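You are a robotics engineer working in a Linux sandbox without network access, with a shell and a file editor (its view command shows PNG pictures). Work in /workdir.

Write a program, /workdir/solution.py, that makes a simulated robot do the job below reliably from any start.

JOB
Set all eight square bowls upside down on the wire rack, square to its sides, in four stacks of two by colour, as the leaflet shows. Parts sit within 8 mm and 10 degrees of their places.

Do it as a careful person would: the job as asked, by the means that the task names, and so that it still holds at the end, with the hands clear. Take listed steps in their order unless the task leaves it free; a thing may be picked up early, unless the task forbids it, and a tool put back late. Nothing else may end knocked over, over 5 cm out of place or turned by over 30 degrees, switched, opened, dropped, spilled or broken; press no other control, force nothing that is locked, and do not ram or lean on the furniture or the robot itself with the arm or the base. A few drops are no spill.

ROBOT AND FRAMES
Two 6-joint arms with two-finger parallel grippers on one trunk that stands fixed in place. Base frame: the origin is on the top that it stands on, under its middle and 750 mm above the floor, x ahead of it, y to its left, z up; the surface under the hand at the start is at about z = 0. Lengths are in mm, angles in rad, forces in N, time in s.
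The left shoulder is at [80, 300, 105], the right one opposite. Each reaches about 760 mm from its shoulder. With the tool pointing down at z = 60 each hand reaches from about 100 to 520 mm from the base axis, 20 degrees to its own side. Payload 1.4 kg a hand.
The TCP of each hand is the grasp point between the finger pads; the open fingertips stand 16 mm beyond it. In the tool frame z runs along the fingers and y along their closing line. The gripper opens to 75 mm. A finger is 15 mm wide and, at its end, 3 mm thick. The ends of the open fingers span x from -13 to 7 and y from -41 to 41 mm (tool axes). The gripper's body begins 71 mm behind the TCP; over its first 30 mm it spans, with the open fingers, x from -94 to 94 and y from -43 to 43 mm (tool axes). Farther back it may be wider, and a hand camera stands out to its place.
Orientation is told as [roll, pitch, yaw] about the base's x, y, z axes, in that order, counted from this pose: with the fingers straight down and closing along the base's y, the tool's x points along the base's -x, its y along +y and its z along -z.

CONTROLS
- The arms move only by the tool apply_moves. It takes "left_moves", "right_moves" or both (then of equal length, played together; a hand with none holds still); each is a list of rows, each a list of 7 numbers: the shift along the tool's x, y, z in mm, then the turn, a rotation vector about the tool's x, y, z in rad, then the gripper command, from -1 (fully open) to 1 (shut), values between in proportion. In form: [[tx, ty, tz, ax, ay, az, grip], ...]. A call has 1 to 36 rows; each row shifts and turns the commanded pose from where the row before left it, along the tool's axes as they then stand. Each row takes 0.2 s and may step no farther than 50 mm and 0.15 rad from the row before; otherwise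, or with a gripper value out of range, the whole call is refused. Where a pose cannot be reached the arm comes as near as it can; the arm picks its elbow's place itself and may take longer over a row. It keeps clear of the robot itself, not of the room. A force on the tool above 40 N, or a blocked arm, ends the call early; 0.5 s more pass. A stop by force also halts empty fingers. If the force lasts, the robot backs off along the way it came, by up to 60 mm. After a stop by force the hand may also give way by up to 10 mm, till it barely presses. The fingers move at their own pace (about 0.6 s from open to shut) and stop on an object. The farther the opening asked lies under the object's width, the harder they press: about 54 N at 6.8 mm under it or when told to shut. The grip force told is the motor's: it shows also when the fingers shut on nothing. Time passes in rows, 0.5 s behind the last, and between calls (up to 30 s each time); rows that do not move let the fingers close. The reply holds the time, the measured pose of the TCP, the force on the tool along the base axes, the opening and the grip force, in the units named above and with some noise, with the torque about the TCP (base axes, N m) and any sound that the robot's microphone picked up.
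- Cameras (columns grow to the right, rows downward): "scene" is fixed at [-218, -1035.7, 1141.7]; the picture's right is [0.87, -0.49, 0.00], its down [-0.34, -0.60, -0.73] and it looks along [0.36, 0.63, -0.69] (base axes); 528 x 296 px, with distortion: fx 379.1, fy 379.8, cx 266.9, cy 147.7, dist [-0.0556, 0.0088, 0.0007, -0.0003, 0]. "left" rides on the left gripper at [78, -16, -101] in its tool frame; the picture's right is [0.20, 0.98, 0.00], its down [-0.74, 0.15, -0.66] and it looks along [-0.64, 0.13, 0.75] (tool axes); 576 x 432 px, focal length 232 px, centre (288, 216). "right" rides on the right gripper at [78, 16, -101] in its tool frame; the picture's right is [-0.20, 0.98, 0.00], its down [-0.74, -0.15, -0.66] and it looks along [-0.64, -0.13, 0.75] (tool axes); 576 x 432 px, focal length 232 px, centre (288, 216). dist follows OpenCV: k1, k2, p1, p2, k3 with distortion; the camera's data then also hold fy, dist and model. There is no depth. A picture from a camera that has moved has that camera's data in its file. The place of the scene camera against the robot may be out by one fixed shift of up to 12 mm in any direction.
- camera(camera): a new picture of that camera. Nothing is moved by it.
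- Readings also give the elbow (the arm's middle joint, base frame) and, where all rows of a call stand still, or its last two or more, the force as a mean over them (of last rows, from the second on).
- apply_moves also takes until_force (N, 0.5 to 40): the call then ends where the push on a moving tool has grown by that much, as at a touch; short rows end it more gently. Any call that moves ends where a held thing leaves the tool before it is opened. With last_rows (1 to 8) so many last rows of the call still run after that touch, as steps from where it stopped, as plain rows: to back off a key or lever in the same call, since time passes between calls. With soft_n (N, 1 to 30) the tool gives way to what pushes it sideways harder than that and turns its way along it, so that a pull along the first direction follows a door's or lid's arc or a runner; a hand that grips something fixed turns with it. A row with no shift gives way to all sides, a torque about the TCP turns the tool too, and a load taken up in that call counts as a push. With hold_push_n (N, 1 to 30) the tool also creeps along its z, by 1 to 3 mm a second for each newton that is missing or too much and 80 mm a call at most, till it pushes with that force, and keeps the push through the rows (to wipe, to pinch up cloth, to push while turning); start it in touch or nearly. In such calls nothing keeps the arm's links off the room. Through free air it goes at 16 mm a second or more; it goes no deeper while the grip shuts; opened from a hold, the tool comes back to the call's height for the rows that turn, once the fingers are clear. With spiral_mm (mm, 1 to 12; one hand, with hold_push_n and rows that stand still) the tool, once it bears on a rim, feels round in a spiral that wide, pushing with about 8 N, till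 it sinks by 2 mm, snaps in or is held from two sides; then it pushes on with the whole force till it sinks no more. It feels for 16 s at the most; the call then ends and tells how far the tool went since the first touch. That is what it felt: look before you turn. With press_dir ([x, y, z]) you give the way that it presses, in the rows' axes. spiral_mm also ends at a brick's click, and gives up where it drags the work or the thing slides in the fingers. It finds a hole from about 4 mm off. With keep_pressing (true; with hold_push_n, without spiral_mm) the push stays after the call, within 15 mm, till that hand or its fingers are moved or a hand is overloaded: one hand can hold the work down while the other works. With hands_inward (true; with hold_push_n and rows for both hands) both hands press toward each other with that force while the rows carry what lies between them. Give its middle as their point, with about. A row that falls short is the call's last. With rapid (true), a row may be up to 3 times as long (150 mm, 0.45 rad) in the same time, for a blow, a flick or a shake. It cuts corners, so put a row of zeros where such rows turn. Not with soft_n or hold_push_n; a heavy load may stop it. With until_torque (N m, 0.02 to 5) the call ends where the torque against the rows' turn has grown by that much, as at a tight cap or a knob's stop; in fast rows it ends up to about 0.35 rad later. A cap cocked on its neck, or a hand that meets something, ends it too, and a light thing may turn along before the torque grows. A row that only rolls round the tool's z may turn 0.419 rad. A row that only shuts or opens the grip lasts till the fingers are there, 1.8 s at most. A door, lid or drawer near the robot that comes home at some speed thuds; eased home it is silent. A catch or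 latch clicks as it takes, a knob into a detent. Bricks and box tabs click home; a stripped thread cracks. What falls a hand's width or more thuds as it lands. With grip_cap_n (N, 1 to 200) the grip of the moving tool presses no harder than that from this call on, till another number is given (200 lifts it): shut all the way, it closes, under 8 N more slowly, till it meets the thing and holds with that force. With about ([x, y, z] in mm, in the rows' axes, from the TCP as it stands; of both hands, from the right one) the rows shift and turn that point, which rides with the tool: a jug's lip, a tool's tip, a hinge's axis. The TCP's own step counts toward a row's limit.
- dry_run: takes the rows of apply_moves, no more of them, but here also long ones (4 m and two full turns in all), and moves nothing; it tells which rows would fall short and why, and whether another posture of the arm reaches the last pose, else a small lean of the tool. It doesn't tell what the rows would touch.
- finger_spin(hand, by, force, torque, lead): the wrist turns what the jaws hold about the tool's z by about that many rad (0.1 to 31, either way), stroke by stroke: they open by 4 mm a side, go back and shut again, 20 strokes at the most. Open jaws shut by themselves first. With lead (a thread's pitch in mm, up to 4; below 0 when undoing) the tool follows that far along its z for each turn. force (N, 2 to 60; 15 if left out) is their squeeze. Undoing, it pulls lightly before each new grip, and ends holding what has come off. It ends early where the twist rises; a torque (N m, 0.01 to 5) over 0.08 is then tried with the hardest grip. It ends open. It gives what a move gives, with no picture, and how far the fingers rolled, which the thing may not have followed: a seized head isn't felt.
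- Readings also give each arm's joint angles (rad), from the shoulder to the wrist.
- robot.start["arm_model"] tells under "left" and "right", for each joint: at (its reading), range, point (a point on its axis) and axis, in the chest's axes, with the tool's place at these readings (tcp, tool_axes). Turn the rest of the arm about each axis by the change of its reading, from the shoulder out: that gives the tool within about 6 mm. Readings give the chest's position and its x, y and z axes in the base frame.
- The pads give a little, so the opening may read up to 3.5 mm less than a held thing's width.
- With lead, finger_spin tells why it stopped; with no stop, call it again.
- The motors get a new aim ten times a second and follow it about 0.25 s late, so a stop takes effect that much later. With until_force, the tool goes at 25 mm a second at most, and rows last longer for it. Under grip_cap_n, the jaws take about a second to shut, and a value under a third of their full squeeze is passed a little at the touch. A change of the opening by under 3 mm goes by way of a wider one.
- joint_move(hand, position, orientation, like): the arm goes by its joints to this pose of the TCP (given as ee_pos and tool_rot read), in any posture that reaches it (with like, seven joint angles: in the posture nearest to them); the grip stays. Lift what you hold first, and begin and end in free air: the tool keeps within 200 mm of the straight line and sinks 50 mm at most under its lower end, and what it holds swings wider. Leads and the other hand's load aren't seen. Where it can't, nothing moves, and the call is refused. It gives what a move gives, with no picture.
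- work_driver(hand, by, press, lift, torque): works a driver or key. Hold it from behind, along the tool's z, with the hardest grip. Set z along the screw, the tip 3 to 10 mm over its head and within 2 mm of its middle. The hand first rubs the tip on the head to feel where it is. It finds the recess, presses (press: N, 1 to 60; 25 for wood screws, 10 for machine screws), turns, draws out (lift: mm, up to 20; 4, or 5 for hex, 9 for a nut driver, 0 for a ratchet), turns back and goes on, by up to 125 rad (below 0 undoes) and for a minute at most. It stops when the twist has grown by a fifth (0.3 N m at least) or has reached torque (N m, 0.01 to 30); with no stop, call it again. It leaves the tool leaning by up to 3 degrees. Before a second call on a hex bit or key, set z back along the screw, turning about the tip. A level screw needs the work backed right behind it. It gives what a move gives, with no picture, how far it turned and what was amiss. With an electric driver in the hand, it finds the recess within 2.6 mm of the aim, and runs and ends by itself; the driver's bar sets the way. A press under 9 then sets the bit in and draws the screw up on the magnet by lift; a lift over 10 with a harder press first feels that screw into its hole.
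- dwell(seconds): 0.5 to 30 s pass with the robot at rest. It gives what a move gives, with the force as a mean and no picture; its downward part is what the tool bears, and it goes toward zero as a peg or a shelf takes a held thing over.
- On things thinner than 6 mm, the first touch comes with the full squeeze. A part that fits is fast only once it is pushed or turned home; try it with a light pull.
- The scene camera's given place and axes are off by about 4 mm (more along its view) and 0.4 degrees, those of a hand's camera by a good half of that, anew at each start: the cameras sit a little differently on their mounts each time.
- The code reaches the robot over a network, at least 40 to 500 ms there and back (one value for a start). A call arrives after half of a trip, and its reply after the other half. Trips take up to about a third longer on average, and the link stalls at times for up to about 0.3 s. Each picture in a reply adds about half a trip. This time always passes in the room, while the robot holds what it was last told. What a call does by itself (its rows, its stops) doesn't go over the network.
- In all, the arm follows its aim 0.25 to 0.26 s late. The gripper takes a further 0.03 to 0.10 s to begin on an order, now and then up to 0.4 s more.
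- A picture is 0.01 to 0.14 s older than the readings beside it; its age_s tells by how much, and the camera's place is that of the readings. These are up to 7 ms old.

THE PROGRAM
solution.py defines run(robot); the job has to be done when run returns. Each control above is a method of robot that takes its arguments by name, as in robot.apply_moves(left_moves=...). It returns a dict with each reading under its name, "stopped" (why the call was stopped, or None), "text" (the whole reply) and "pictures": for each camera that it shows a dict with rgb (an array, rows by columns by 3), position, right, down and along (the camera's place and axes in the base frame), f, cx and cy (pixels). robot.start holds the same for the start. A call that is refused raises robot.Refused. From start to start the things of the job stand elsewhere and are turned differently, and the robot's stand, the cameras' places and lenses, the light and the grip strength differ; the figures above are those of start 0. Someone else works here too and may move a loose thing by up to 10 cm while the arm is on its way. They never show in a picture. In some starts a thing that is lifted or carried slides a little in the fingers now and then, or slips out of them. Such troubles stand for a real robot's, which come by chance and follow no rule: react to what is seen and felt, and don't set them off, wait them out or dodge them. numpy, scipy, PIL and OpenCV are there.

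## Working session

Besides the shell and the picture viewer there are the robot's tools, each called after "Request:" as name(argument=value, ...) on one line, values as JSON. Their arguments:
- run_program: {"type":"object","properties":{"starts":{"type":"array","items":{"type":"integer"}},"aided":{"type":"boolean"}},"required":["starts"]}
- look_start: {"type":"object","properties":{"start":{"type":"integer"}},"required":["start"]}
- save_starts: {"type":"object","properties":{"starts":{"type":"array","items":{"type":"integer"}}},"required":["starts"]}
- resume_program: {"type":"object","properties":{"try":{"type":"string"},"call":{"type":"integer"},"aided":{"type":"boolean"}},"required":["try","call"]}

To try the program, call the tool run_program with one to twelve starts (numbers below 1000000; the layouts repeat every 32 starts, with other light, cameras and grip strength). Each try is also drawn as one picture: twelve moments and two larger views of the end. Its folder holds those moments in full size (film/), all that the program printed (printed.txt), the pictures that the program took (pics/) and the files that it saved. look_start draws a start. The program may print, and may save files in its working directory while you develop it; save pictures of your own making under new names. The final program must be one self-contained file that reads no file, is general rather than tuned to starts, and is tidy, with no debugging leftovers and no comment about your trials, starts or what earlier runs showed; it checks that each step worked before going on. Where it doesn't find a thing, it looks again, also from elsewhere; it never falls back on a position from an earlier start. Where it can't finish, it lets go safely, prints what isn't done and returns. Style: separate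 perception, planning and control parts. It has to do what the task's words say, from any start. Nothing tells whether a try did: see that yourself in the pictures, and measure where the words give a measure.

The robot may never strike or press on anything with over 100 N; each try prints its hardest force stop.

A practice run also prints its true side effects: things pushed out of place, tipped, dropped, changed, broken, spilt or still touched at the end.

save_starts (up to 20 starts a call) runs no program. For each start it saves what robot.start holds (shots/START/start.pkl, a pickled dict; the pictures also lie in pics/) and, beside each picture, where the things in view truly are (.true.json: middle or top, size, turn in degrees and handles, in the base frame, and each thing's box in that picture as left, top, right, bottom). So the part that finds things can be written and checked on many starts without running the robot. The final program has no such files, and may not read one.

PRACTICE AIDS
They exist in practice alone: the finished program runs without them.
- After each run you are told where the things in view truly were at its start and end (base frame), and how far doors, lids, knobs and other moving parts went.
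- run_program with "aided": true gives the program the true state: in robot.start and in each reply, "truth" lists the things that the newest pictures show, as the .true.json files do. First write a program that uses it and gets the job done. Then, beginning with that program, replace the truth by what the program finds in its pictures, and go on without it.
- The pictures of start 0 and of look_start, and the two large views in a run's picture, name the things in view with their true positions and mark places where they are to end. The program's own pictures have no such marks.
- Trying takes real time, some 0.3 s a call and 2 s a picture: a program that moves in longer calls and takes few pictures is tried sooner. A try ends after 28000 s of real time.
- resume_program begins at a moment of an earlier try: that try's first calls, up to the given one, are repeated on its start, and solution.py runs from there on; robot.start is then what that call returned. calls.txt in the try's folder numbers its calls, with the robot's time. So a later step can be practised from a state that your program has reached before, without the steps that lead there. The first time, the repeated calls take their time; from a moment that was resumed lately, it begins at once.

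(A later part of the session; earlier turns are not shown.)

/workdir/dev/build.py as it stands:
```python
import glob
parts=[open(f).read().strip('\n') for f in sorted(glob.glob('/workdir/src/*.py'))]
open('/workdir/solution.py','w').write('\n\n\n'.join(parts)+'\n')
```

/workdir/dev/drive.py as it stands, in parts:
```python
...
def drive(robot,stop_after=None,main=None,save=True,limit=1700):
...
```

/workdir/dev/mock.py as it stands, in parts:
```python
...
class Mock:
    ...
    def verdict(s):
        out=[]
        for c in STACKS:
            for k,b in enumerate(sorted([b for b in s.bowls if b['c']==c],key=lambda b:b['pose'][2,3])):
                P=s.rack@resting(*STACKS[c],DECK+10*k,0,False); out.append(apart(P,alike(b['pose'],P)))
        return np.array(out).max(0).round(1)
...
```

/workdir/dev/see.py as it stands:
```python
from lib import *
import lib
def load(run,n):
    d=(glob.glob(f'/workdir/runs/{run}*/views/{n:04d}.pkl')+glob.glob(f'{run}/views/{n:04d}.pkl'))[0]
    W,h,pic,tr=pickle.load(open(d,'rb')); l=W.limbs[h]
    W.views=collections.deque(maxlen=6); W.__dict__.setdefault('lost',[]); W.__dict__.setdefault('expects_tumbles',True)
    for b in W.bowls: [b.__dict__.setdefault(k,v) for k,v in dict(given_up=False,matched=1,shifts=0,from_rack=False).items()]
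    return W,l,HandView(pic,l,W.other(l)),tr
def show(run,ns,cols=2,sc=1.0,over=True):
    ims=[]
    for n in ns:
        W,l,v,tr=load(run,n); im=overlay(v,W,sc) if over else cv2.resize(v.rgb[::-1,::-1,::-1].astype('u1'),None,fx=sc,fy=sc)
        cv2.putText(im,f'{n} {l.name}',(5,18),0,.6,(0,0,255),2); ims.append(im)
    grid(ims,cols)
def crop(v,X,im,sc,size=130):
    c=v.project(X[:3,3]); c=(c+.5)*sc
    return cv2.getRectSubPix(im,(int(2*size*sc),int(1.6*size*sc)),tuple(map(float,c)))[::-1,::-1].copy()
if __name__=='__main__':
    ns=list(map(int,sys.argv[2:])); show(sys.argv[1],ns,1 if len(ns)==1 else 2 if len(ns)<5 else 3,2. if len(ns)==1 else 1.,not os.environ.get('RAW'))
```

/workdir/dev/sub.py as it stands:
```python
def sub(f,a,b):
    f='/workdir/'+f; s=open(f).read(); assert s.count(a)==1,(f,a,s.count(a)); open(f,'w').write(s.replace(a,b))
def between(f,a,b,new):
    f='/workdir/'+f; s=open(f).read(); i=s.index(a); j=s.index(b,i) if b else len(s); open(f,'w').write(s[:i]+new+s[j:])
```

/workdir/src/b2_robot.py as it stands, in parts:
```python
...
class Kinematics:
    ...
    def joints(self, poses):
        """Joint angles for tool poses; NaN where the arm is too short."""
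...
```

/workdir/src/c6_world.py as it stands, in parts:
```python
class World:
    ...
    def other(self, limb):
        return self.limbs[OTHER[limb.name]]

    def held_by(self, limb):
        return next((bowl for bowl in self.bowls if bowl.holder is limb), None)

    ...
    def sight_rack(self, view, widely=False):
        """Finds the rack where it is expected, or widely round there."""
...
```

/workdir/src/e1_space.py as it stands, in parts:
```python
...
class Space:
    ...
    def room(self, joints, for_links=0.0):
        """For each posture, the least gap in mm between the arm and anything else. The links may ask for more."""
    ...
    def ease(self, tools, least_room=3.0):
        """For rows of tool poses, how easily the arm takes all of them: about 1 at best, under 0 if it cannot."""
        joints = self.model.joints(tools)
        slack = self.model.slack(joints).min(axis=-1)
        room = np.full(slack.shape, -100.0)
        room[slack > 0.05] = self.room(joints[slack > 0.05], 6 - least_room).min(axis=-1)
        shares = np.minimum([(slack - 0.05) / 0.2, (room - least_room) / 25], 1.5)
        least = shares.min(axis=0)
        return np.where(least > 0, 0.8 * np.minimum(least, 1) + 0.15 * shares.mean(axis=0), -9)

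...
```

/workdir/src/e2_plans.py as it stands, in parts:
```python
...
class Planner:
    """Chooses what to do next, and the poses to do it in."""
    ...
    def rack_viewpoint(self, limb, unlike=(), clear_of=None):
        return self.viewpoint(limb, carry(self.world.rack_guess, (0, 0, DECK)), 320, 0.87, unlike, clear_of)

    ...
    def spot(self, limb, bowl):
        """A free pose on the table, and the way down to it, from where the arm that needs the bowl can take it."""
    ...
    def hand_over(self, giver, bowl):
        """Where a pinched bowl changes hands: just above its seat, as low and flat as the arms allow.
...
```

Request:
run_program(starts=[1000,1021,1037,1074,1111,1148,1185,1222,1259,1296,1333,1370])

```text
start 1000: the program ran to its end; ended at 1067 s after 594 calls; force stops 0; side effects: none; picture: runs/040_start1000/film.png
truly, at the start (base frame, mm): square bowl middle [224.0, 224.0, 22.0], turned 17.0 degrees; square bowl middle [428.0, -418.0, 22.0], turned -82.0 degrees; square bowl middle [248.0, 363.0, 22.0], turned -63.0 degrees; square bowl middle [442.0, -292.0, 22.0], turned -90.0 degrees; square bowl middle [476.0, 268.0, 22.0], turned 139.0 degrees; square bowl middle [296.0, -319.0, 22.0], turned -10.0 degrees; square bowl middle [408.0, 484.0, 22.0], turned 87.0 degrees; square bowl middle [265.0, -451.0, 22.0], turned -69.0 degrees; bowl leaflet middle [608.0, -379.0, 133.0], turned -90.0 degrees; wire rack middle [383.0, -38.0, 86.0], turned -90.0 degrees
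truly, at the end (base frame, mm): square bowl middle [333.0, 27.0, 181.0], turned 89.0 degrees; square bowl middle [333.0, 27.0, 171.0], turned -1.0 degrees; square bowl middle [430.0, 23.0, 181.0], turned 3.0 degrees; square bowl middle [430.0, 23.0, 171.0], turned -177.0 degrees; square bowl middle [332.0, -93.0, 171.0], turned -176.0 degrees; square bowl middle [332.0, -93.0, 181.0], turned -176.0 degrees; square bowl middle [429.0, -91.0, 171.0], turned 177.0 degrees; square bowl middle [429.0, -91.0, 181.0], turned 87.0 degrees; wire rack middle [382.0, -38.0, 86.0], turned -90.0 degrees; bowl leaflet middle [608.0, -379.0, 133.0], turned -90.0 degrees
the green bowl has slipped from the right hand
stopped in row 1 (right hand): the held thing left the tool; the commanded pose is now the measured one
the yellow bowl is not seen where it was
the green bowl has slipped from the right hand
stopped in row 1 (right hand): the held thing left the tool; the commanded pose is now the measured one
all eight bowls are in their places

start 1021: the program ran to its end; ended at 793 s after 419 calls; force stops 0; side effects: none; picture: runs/040_start1021/film.png
truly, at the start (base frame, mm): square bowl middle [225.0, 260.0, 22.0], turned 94.0 degrees; square bowl middle [385.0, -476.0, 22.0], turned 65.0 degrees; square bowl middle [268.0, 407.0, 22.0], turned 69.0 degrees; square bowl middle [333.0, -272.0, 22.0], turned 116.0 degrees; square bowl middle [378.0, 254.0, 22.0], turned 19.0 degrees; square bowl middle [197.0, -255.0, 22.0], turned -165.0 degrees; square bowl middle [421.0, 401.0, 22.0], turned 178.0 degrees; square bowl middle [175.0, -489.0, 22.0], turned 113.0 degrees; bowl leaflet middle [566.0, -363.0, 133.0], turned -91.0 degrees;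 wire rack middle [333.0, 12.0, 86.0], turned -90.0 degrees
truly, at the end (base frame, mm): square bowl middle [284.0, 74.0, 181.0], turned 90.0 degrees; square bowl middle [284.0, 74.0, 171.0], turned -90.0 degrees; square bowl middle [383.0, 74.0, 181.0], turned -180.0 degrees; square bowl middle [383.0, 74.0, 171.0], turned 0.0 degrees; square bowl middle [285.0, -43.0, 171.0], turned -91.0 degrees; square bowl middle [285.0, -43.0, 181.0], turned -91.0 degrees; square bowl middle [383.0, -43.0, 171.0], turned 89.0 degrees; square bowl middle [383.0, -43.0, 181.0], turned -91.0 degrees; bowl leaflet middle [566.0, -363.0, 133.0], turned -91.0 degrees; wire rack middle [333.0, 12.0, 86.0], turned -90.0 degrees
all eight bowls are in their places

start 1037: the program ran to its end; ended at 832 s after 404 calls; force stops 0; side effects: none; picture: runs/040_start1037/film.png
truly, at the start (base frame, mm): square bowl middle [293.0, 202.0, 22.0], turned -84.0 degrees; square bowl middle [366.0, -505.0, 22.0], turned 87.0 degrees; square bowl middle [214.0, 338.0, 22.0], turned 179.0 degrees; square bowl middle [380.0, -280.0, 22.0], turned -2.0 degrees; square bowl middle [419.0, 246.0, 22.0], turned 163.0 degrees; square bowl middle [265.0, -302.0, 22.0], turned -88.0 degrees; square bowl middle [450.0, 402.0, 22.0], turned -99.0 degrees; square bowl middle [229.0, -501.0, 22.0], turned 42.0 degrees; bowl leaflet middle [614.0, -400.0, 133.0], turned -89.0 degrees; wire rack middle [383.0, -38.0, 86.0], turned -90.0 degrees
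truly, at the end (base frame, mm): square bowl middle [336.0, 24.0, 171.0], turned 179.0 degrees; square bowl middle [336.0, 24.0, 181.0], turned -91.0 degrees; square bowl middle [432.0, 21.0, 181.0], turned -92.0 degrees; square bowl middle [432.0, 21.0, 171.0], turned 178.0 degrees; square bowl middle [335.0, -92.0, 171.0], turned 91.0 degrees; square bowl middle [335.0, -92.0, 181.0], turned -89.0 degrees; square bowl middle [432.0, -91.0, 171.0], turned 0.0 degrees; square bowl middle [432.0, -91.0, 181.0], turned -90.0 degrees; wire rack middle [383.0, -38.0, 86.0], turned -90.0 degrees; bowl leaflet middle [614.0, -400.0, 133.0], turned -89.0 degrees
the green bowl lies elsewhere than planned
all eight bowls are in their places

start 1074: the program ran to its end; ended at 948 s after 470 calls; force stops 0; side effects: none; picture: runs/040_start1074/film.png
truly, at the start (base frame, mm): square bowl middle [291.0, 228.0, 22.0], turned 11.0 degrees; square bowl middle [404.0, -457.0, 22.0], turned 112.0 degrees; square bowl middle [297.0, 369.0, 22.0], turned -79.0 degrees; square bowl middle [443.0, -271.0, 22.0], turned -168.0 degrees; square bowl middle [473.0, 248.0, 22.0], turned 101.0 degrees; square bowl middle [300.0, -286.0, 22.0], turned -59.0 degrees; square bowl middle [430.0, 479.0, 22.0], turned 20.0 degrees; square bowl middle [220.0, -453.0, 22.0], turned -90.0 degrees; bowl leaflet middle [618.0, -416.0, 133.0], turned -90.0 degrees; wire rack middle [383.0, -38.0, 86.0], turned -90.0 degrees
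truly, at the end (base frame, mm): square bowl middle [337.0, 26.0, 181.0], turned 90.0 degrees; square bowl middle [337.0, 26.0, 171.0], turned 180.0 degrees; square bowl middle [435.0, 26.0, 181.0], turned 3.0 degrees; square bowl middle [435.0, 26.0, 171.0], turned -87.0 degrees; square bowl middle [335.0, -94.0, 171.0], turned 180.0 degrees; square bowl middle [335.0, -94.0, 181.0], turned 180.0 degrees; square bowl middle [434.0, -93.0, 171.0], turned -91.0 degrees; square bowl middle [434.0, -93.0, 181.0], turned -1.0 degrees; wire rack middle [385.0, -38.0, 86.0], turned -90.0 degrees; bowl leaflet middle [618.0, -416.0, 133.0], turned -90.0 degrees
the blue bowl has slid in the fingers
the pink bowl is not seen where it was
all eight bowls are in their places

start 1111: the program ran to its end; ended at 778 s after 417 calls; force stops 0; side effects: none; picture: runs/040_start1111/film.png
truly, at the start (base frame, mm): square bowl middle [320.0, 301.0, 22.0], turned -13.0 degrees; square bowl middle [432.0, -426.0, 22.0], turned -155.0 degrees; square bowl middle [261.0, 462.0, 22.0], turned -68.0 degrees; square bowl middle [393.0, -254.0, 22.0], turned 139.0 degrees; square bowl middle [517.0, 266.0, 22.0], turned -115.0 degrees; square bowl middle [249.0, -290.0, 22.0], turned 6.0 degrees; square bowl middle [501.0, 445.0, 22.0], turned -3.0 degrees; square bowl middle [274.0, -420.0, 22.0], turned -2.0 degrees; bowl leaflet middle [610.0, -420.0, 133.0], turned -90.0 degrees; wire rack middle [383.0, 12.0, 86.0], turned -90.0 degrees
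truly, at the end (base frame, mm): square bowl middle [336.0, 75.0, 181.0], turned -91.0 degrees; square bowl middle [336.0, 75.0, 171.0], turned 89.0 degrees; square bowl middle [432.0, 77.0, 181.0], turned 4.0 degrees; square bowl middle [432.0, 77.0, 171.0], turned 4.0 degrees; square bowl middle [336.0, -41.0, 171.0], turned 1.0 degrees; square bowl middle [335.0, -41.0, 181.0], turned -89.0 degrees; square bowl middle [431.0, -42.0, 171.0], turned -90.0 degrees; square bowl middle [431.0, -42.0, 181.0], turned 0.0 degrees; wire rack middle [383.0, 12.0, 86.0], turned -90.0 degrees; bowl leaflet middle [610.0, -420.0, 133.0], turned -90.0 degrees
all eight bowls are in their places

start 1148: the program ran to its end; ended at 900 s after 417 calls; force stops 0; side effects: none; picture: runs/040_start1148/film.png
truly, at the start (base frame, mm): square bowl middle [235.0, 201.0, 22.0], turned 105.0 degrees; square bowl middle [412.0, -454.0, 22.0], turned 135.0 degrees; square bowl middle [281.0, 380.0, 22.0], turned -66.0 degrees; square bowl middle [432.0, -292.0, 22.0], turned -90.0 degrees; square bowl middle [403.0, 206.0, 22.0], turned -63.0 degrees; square bowl middle [315.0, -308.0, 22.0], turned 94.0 degrees; square bowl middle [457.0, 352.0, 22.0], turned -157.0 degrees; square bowl middle [266.0, -462.0, 22.0], turned -89.0 degrees; wire rack middle [383.0, -38.0, 86.0], turned -90.0 degrees; bowl leaflet middle [603.0, -459.0, 133.0], turned -91.0 degrees
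truly, at the end (base frame, mm): square bowl middle [334.0, 25.0, 181.0], turned -1.0 degrees; square bowl middle [334.0, 25.0, 171.0], turned 179.0 degrees; square bowl middle [433.0, 23.0, 181.0], turned 177.0 degrees; square bowl middle [433.0, 23.0, 171.0], turned -93.0 degrees; square bowl middle [335.0, -93.0, 171.0], turned 0.0 degrees; square bowl middle [335.0, -93.0, 181.0], turned 90.0 degrees; square bowl middle [432.0, -92.0, 171.0], turned -1.0 degrees; square bowl middle [432.0, -92.0, 181.0], turned 89.0 degrees; wire rack middle [383.0, -38.0, 86.0], turned -90.0 degrees; bowl leaflet middle [603.0, -459.0, 133.0], turned -91.0 degrees
all eight bowls are in their places

start 1185: the program ran to its end; ended at 815 s after 471 calls; force stops 0; side effects: none; picture: runs/040_start1185/film.png
truly, at the start (base frame, mm): square bowl middle [300.0, 286.0, 22.0], turned -91.0 degrees; square bowl middle [422.0, -405.0, 22.0], turned -124.0 degrees; square bowl middle [251.0, 435.0, 22.0], turned -176.0 degrees; square bowl middle [436.0, -238.0, 22.0], turned -84.0 degrees; square bowl middle [458.0, 320.0, 22.0], turned 138.0 degrees; square bowl middle [245.0, -230.0, 22.0], turned -72.0 degrees; square bowl middle [434.0, 460.0, 22.0], turned 0.0 degrees; square bowl middle [254.0, -420.0, 22.0], turned -35.0 degrees; bowl leaflet middle [616.0, -350.0, 133.0], turned -90.0 degrees; wire rack middle [383.0, 12.0, 86.0], turned -90.0 degrees
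truly, at the end (base frame, mm): square bowl middle [334.0, 74.0, 181.0], turned -89.0 degrees; square bowl middle [334.0, 74.0, 171.0], turned 91.0 degrees; square bowl middle [432.0, 73.0, 181.0], turned 89.0 degrees; square bowl middle [432.0, 73.0, 171.0], turned 179.0 degrees; square bowl middle [337.0, -43.0, 171.0], turned 89.0 degrees; square bowl middle [337.0, -43.0, 181.0], turned 89.0 degrees; square bowl middle [432.0, -40.0, 171.0], turned -89.0 degrees; square bowl middle [432.0, -40.0, 181.0], turned 1.0 degrees; bowl leaflet middle [616.0, -350.0, 133.0], turned -90.0 degrees; wire rack middle [383.0, 12.0, 86.0], turned -90.0 degrees
all eight bowls are in their places

start 1222: the program ran to its end; ended at 845 s after 480 calls; force stops 0; side effects: none; picture: runs/040_start1222/film.png
truly, at the start (base frame, mm): square bowl middle [276.0, 212.0, 22.0], turned -72.0 degrees; square bowl middle [433.0, -455.0, 22.0], turned -70.0 degrees; square bowl middle [261.0, 415.0, 22.0], turned -10.0 degrees; square bowl middle [374.0, -318.0, 22.0], turned 17.0 degrees; square bowl middle [479.0, 248.0, 22.0], turned -78.0 degrees; square bowl middle [466.0, 430.0, 22.0], turned 179.0 degrees; square bowl middle [291.0, -480.0, 22.0], turned 1.0 degrees; bowl leaflet middle [618.0, -416.0, 133.0], turned -90.0 degrees; wire rack middle [383.0, -38.0, 86.0], turned -90.0 degrees
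truly, at the end (base frame, mm): square bowl middle [334.0, 25.0, 181.0], turned 179.0 degrees; square bowl middle [334.0, 25.0, 171.0], turned -1.0 degrees; square bowl middle [431.0, 23.0, 181.0], turned -92.0 degrees; square bowl middle [431.0, 23.0, 171.0], turned 88.0 degrees; square bowl middle [334.0, -93.0, 171.0], turned 0.0 degrees; square bowl middle [334.0, -93.0, 181.0], turned -90.0 degrees; square bowl middle [433.0, -91.0, 171.0], turned 90.0 degrees; square bowl middle [433.0, -91.0, 181.0], turned -90.0 degrees; wire rack middle [383.0, -38.0, 86.0], turned -90.0 degrees; bowl leaflet middle [618.0, -416.0, 133.0], turned -90.0 degrees
stopped in row 1 (right hand): the held thing left the tool; the commanded pose is now the measured one
stopped in row 1 (right hand): the held thing left the tool; the commanded pose is now the measured one
the blue bowl has slipped from the right hand
stopped in row 14 (right hand): the held thing left the tool; the commanded pose is now the measured one
the pink bowl lies elsewhere than planned
stopped in row 1 (left hand): the held thing left the tool; the commanded pose is now the measured one
all eight bowls are in their places

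start 1259: the program ran to its end; ended at 783 s after 420 calls; force stops 0; side effects: none; picture: runs/040_start1259/film.png
truly, at the start (base frame, mm): square bowl middle [241.0, 236.0, 22.0], turned 40.0 degrees; square bowl middle [404.0, -538.0, 22.0], turned -115.0 degrees; square bowl middle [231.0, 423.0, 22.0], turned -93.0 degrees; square bowl middle [432.0, -295.0, 22.0], turned -88.0 degrees; square bowl middle [498.0, 234.0, 22.0], turned 56.0 degrees; square bowl middle [277.0, -298.0, 22.0], turned -111.0 degrees; square bowl middle [426.0, 495.0, 22.0], turned 92.0 degrees; square bowl middle [232.0, -447.0, 22.0], turned -105.0 degrees; bowl leaflet middle [611.0, -441.0, 133.0], turned -93.0 degrees; wire rack middle [383.0, -38.0, 86.0], turned -90.0 degrees
truly, at the end (base frame, mm): square bowl middle [335.0, 24.0, 181.0], turned 90.0 degrees; square bowl middle [335.0, 24.0, 171.0], turned 0.0 degrees; square bowl middle [432.0, 21.0, 181.0], turned -90.0 degrees; square bowl middle [432.0, 21.0, 171.0], turned -180.0 degrees; square bowl middle [336.0, -91.0, 171.0], turned 178.0 degrees; square bowl middle [336.0, -91.0, 181.0], turned 88.0 degrees; square bowl middle [433.0, -89.0, 171.0], turned 179.0 degrees; square bowl middle [433.0, -89.0, 181.0], turned 89.0 degrees; wire rack middle [383.0, -38.0, 86.0], turned -90.0 degrees; bowl leaflet middle [611.0, -441.0, 133.0], turned -93.0 degrees
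all eight bowls are in their places

start 1296: the program ran to its end; ended at 761 s after 401 calls; force stops 0; side effects: none; picture: runs/040_start1296/film.png
truly, at the start (base frame, mm): square bowl middle [295.0, 245.0, 22.0], turned -27.0 degrees; square bowl middle [431.0, -443.0, 22.0], turned 170.0 degrees; square bowl middle [301.0, 421.0, 22.0], turned 125.0 degrees; square bowl middle [425.0, -309.0, 22.0], turned -78.0 degrees; square bowl middle [479.0, 209.0, 22.0], turned 142.0 degrees; square bowl middle [194.0, -317.0, 22.0], turned -107.0 degrees; square bowl middle [538.0, 421.0, 22.0], turned 139.0 degrees; square bowl middle [216.0, -539.0, 22.0], turned -176.0 degrees; bowl leaflet middle [607.0, -312.0, 133.0], turned -88.0 degrees; wire rack middle [383.0, -38.0, 86.0], turned -90.0 degrees
truly, at the end (base frame, mm): square bowl middle [334.0, 24.0, 181.0], turned -90.0 degrees; square bowl middle [334.0, 24.0, 171.0], turned -180.0 degrees; square bowl middle [432.0, 23.0, 181.0], turned 91.0 degrees; square bowl middle [432.0, 23.0, 171.0], turned -179.0 degrees; square bowl middle [337.0, -92.0, 171.0], turned 90.0 degrees; square bowl middle [337.0, -92.0, 181.0], turned -180.0 degrees; square bowl middle [433.0, -91.0, 171.0], turned 91.0 degrees; square bowl middle [433.0, -91.0, 181.0], turned 91.0 degrees; wire rack middle [383.0, -38.0, 86.0], turned -90.0 degrees; bowl leaflet middle [607.0, -312.0, 133.0], turned -88.0 degrees
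all eight bowls are in their places

start 1333: the program did not end by itself; ended at 586 s after 323 calls; force stops 0; side effects: green bowl is still touched; picture: runs/040_start1333/film.png
truly, at the start (base frame, mm): square bowl middle [308.0, 222.0, 22.0], turned -9.0 degrees; square bowl middle [417.0, -485.0, 22.0], turned -39.0 degrees; square bowl middle [310.0, 404.0, 22.0], turned -6.0 degrees; square bowl middle [429.0, -327.0, 22.0], turned -80.0 degrees; square bowl middle [491.0, 233.0, 22.0], turned -60.0 degrees; square bowl middle [279.0, -323.0, 22.0], turned 162.0 degrees; square bowl middle [477.0, 455.0, 22.0], turned 153.0 degrees; square bowl middle [232.0, -500.0, 22.0], turned -89.0 degrees; bowl leaflet middle [615.0, -400.0, 133.0], turned -90.0 degrees; wire rack middle [383.0, -38.0, 86.0], turned -90.0 degrees
truly, at the end (base frame, mm): square bowl middle [308.0, 222.0, 22.0], turned -9.0 degrees; square bowl middle [335.0, 25.0, 171.0], turned -1.0 degrees; square bowl middle [432.0, 23.0, 181.0], turned 179.0 degrees; square bowl middle [432.0, 23.0, 171.0], turned -91.0 degrees; square bowl middle [334.0, -93.0, 171.0], turned -90.0 degrees; square bowl middle [279.0, -342.0, 87.0], turned 161.0 degrees; square bowl middle [431.0, -92.0, 171.0], turned 90.0 degrees; square bowl middle [431.0, -92.0, 181.0], turned 0.0 degrees; bowl leaflet middle [615.0, -400.0, 133.0], turned -90.0 degrees; wire rack middle [384.0, -38.0, 86.0], turned -90.0 degrees

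start 1370: the program ran to its end; ended at 930 s after 491 calls; force stops 0; side effects: none; picture: runs/040_start1370/film.png
truly, at the start (base frame, mm): square bowl middle [229.0, 212.0, 22.0], turned -76.0 degrees; square bowl middle [414.0, -485.0, 22.0], turned -46.0 degrees; square bowl middle [280.0, 364.0, 22.0], turned -48.0 degrees; square bowl middle [442.0, -333.0, 22.0], turned -82.0 degrees; square bowl middle [552.0, 267.0, 22.0], turned -175.0 degrees; square bowl middle [302.0, -348.0, 22.0], turned 10.0 degrees; square bowl middle [412.0, 379.0, 22.0], turned -95.0 degrees; square bowl middle [227.0, -501.0, 22.0], turned -160.0 degrees; bowl leaflet middle [618.0, -423.0, 133.0], turned -90.0 degrees; wire rack middle [383.0, -38.0, 86.0], turned -90.0 degrees
truly, at the end (base frame, mm): square bowl middle [335.0, 28.0, 181.0], turned -180.0 degrees; square bowl middle [335.0, 28.0, 171.0], turned 0.0 degrees; square bowl middle [434.0, 23.0, 181.0], turned 0.0 degrees; square bowl middle [434.0, 23.0, 171.0], turned -90.0 degrees; square bowl middle [338.0, -92.0, 171.0], turned 89.0 degrees; square bowl middle [338.0, -92.0, 181.0], turned -1.0 degrees; square bowl middle [433.0, -92.0, 171.0], turned -90.0 degrees; square bowl middle [433.0, -92.0, 181.0], turned 90.0 degrees; wire rack middle [384.0, -38.0, 86.0], turned -90.0 degrees; bowl leaflet middle [618.0, -423.0, 133.0], turned -90.0 degrees
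the yellow bowl has slid in the fingers
the yellow bowl has slid in the fingers
the pink bowl has slipped from the left hand
stopped in row 15 (left hand): the held thing left the tool; the commanded pose is now the measured one
the fingers found no hold on the pink bowl
the green bowl has slid in the fingers
all eight bowls are in their places
```

```bash
cd /workdir; ls -la runs/040_start1333 | head -20; cat runs/040_start1333/printed.txt; tail -5 runs/040_start1333/calls.txt | cut -c1-250; dmesg 2>/dev/null | tail -5; free -m; cat /sys/fs/cgroup/memory.max /sys/fs/cgroup/memory.events /sys/fs/cgroup/memory.peak 2>/dev/null
```

```text
total 1192
drwxr-xr-x   4 agent agent    4096 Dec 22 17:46 .
drwxr-xr-x 102 agent agent    4096 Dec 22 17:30 ..
-rw-r--r--   1 agent agent    7156 Jan  1  1970 calls.txt
drwxr-xr-x   2 agent agent    4096 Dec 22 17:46 film
-rw-r--r--   1 agent agent 1072026 Jan  1  1970 film.png
drwxr-xr-x   2 agent agent   12288 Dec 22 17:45 pics
-rw-r--r--   1 agent agent       0 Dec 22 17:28 printed.txt
-rw-r--r--   1 agent agent  113419 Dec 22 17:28 solution.py
319 582.0 s apply_moves
320 582.9 s apply_moves
321 583.9 s apply_moves
322 585.8 s apply_moves
323 586.0 s camera
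               total        used        free      shared  buff/cache   available
Mem:            3984         339        3078          13         800        3645
Swap:              0           0           0
```

```bash
cd /workdir/dev; cat > /tmp/mem.py <<'E'
import sys,re,tracemalloc,resource; sys.path.insert(0,'/workdir/dev')
from see import *
def peak(name,f):
    tracemalloc.start(); t=time.time(); r=f(); print(name,round(tracemalloc.get_traced_memory()[1]/1e6),'MB',round(time.time()-t,1),'s'); tracemalloc.stop(); return r
print('rss',resource.getrusage(0).ru_maxrss//1000)
run='039_start21'
ns=[int(l.split()[0]) for l in open(f'/workdir/runs/{run}/trace.txt') if '== set_down' in l]
W,l,v,tr=load(run,ns[-2]); P=Planner(W); b=W.held_by(l)
peak('spot',lambda:P.spot(l,b))
ns=[int(l.split()[0]) for l in open(f'/workdir/runs/{run}/trace.txt') if '== hand_over' in l]
W,l,v,tr=load(run,ns[-2]); P=Planner(W); b=W.held_by(l)
peak('hand_over',lambda:P.hand_over(l,b))
peak('viewpoint',lambda:P.rack_viewpoint(W.other(l),(),l.joints))
peak('rack',lambda:W.sight_rack(v,True))
print('rss',resource.getrusage(0).ru_maxrss//1000)
E
python /tmp/mem.py
```

```text
rss 83
spot 1428 MB 3.0 s
hand_over 73 MB 1.0 s
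viewpoint 15 MB 0.0 s
rack 24 MB 7.4 s
rss 1575
```

```bash
cd /workdir/dev; python - <<'E'
import sub
sub.sub('src/e1_space.py','''        room[slack > 0.05] = self.room(joints[slack > 0.05], 6 - least_room).min(axis=-1)
''','''        reached = joints[slack > 0.05]
        blocks = np.array_split(reached, len(reached) // 100 + 1)
        room[slack > 0.05] = np.concatenate([self.room(block, 6 - least_room).min(axis=-1) for block in blocks])
''')
E
python /tmp/mem.py; cat > /tmp/mm.py <<'E'
import sys,resource; sys.path.insert(0,'/workdir/dev')
from mock import *
import lib; lib.EDGE_LOSS=-.25
from drive import drive
os.makedirs('/tmp/mock21',exist_ok=True); os.chdir('/tmp/mock21')
m=Mock(21,0,1); J=drive(m,80,save=False); print(m.verdict(),m.time,m.events,'rss',resource.getrusage(0).ru_maxrss//1000)
E
python /tmp/mm.py | tail -3
```

```text
rss 83
spot 37 MB 1.9 s
hand_over 73 MB 1.0 s
viewpoint 15 MB 0.0 s
rack 24 MB 6.6 s
rss 176
387 stopped (right hand): the held thing left
454 not done: the upper pink bowl is not in its place
[225.6  17.2] 662.5000000000126 ['drop', 'drop', 'drop', 'drop', 'drop', 'drop', 'drop'] rss 306
```

```bash
cd /workdir; grep -E "PRINT|==" /tmp/mock21/trace.txt | tail -12 | cut -c1-100; cat dev/ho.py | head -30; grep -E "^ *(5[5-9]|6[0-9]) " runs/039_start22/trace.txt | grep -v trk | cut -c1-120;  grep -E "^ *(5[0-9]|60) " runs/039_start30/trace.txt | grep -v trk | cut -c1-120
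```

```text
387  571.0 PRINT stopped (right hand): the held thing left
387  571.0 == recover
388  571.7 == inspect
394  578.7 == take green
406  594.6 == stack right green
408  602.0 == lower right green  
413  605.8 == inspect
419  613.5 == take yellow
429  627.6 == hand_over right yellow
443  647.5 == lower left yellow  
448  651.1 == inspect
454  662.5 PRINT not done: the upper pink bowl is not in its place
import sys,re,glob
for d in sorted(glob.glob('/workdir/runs/'+sys.argv[1]+'*/trace.txt')):
    print(d[14:-10]); L=open(d).read().split('\n')
    for i,l in enumerate(L):
        if '== hand_over' not in l: continue
        j=next((k for k in range(i+1,len(L)) if re.search('== (inspect|recover|take|set_down)',L[k])),len(L)); B=L[i:j]; t=' '.join(B)
        g=[x for x in B if re.search(r'grip \w+ 67',x)]; p=[k for k,x in enumerate(B) if ' part ' in x]; pre=B[:p[0]] if p else B; post=B[p[0]:] if p else []
        g=[x.split()[5] for x in pre if re.search(r'grip \w+ 67',x)]; f=[re.search(r'\[.*\]',x)[0] for x in pre if re.search(r'grip \w+ 67',x)]
        ih=lambda X:[re.search(r"inhand', (\[.*?\])",x)[1] for x in X if 'inhand' in x]
        er=[re.search(r'err (\[.*?\])',x)[1] for x in pre if 'inhand' in x and 'err' in x]
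        st=re.search(r'stopped in row (\d+)',t); pl=re.search(r'tilt (\d+)',t)
        print(l.split()[0],l.split()[4][0],l.split()[5][:2],pl and pl[1],g,f[-1:] and f[-1],'err',er[-1:] and er[-1],'->',f'DROP row {st[1]}' if st else (post[0].split()[4],(ih(post) or [''])[0]) if post else 'none')
 55  128.0   relax right 71.8 49.3 [4.1, -1.7, 1.4]
 56  129.5   grip right 75.0 75.1 0.1 [1.6, -0.7, 1.5] 1.5s other 2.2
 58  131.9   grip right 67.0 72.2 50.8 [6.0, -3.6, 2.3] 1.2s other 2.2
 59  133.3   relax right 72.2 50.7 [1.7, -1.0, 0.6]
 60  134.3   grip right 75.0 75.0 0.2 [2.0, -0.6, 0.3] 1.0s other 2.2
 62  136.7   grip right 67.0 72.6 51.2 [0.5, -1.6, -0.5] 1.2s other 2.2
 63  138.1   relax right 72.6 50.9 [-2.4, -0.7, 0.2]
 64  139.6   grip right 75.0 75.0 0.1 [-0.5, -0.8, 0.3] 1.5s other 2.2
 66  141.7   grip right 67.0 72.5 51.4 [0.4, -2.5, 0.5] 1.2s other 2.2
 67  143.1   relax right 72.5 51.1 [-0.8, -1.2, 0.1]
 68  144.6   grip left 6.0 6.7 0.0 [-0.2, 0.0, -2.5] 1.5s other 72.5
 69  146.9 !! apply_moves 35.7 67.0 stopped in row 7 (right hand): the held thing left the tool; the comma []
 69  146.9 PRINT the blue bowl has slipped from the right hand
 69  146.9 PRINT stopped in row 7 (right hand): the held thing left the tool; the commanded pose is now the measured one
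 69  146.9 == recover
 50  154.0   settle left 0 [2.  0.2] [2.  0.2] [1.8, -0.2, 4.0]
 54  161.2   settle right 0 [0.7 0.3] [0.7 0.3] [4.6, -1.4, 0.7]
 57  165.7   grip right 67.0 73.4 51.1 [3.1, -3.0, -0.5] 2.0s other 2.5
 58  167.4   relax right 73.3 50.5 [2.6, -0.5, -0.2]
 59  169.3   grip left 6.0 6.8 0.2 [-1.1, 1.4, 0.2] 1.9s other 70.7
 60  173.7 !! apply_moves 35.6 69.7 stopped in row 15 (right hand): the held thing left the tool; the comm []
 60  173.7 PRINT the blue bowl has slipped from the right hand
 60  173.7 PRINT stopped in row 15 (right hand): the held thing left the tool; the commanded pose is now the measured on
 60  173.7 == recover
```

```bash
cd /workdir && python dev/build.py && wc -l solution.py && diff solution.py old/solution_v8.py | head -60
```

```text
2217 solution.py
1266,1268c1266
<         reached = joints[slack > 0.05]
<         blocks = np.array_split(reached, len(reached) // 100 + 1)
<         room[slack > 0.05] = np.concatenate([self.room(block, 6 - least_room).min(axis=-1) for block in blocks])
---
>         room[slack > 0.05] = self.room(joints[slack > 0.05], 6 - least_room).min(axis=-1)
```

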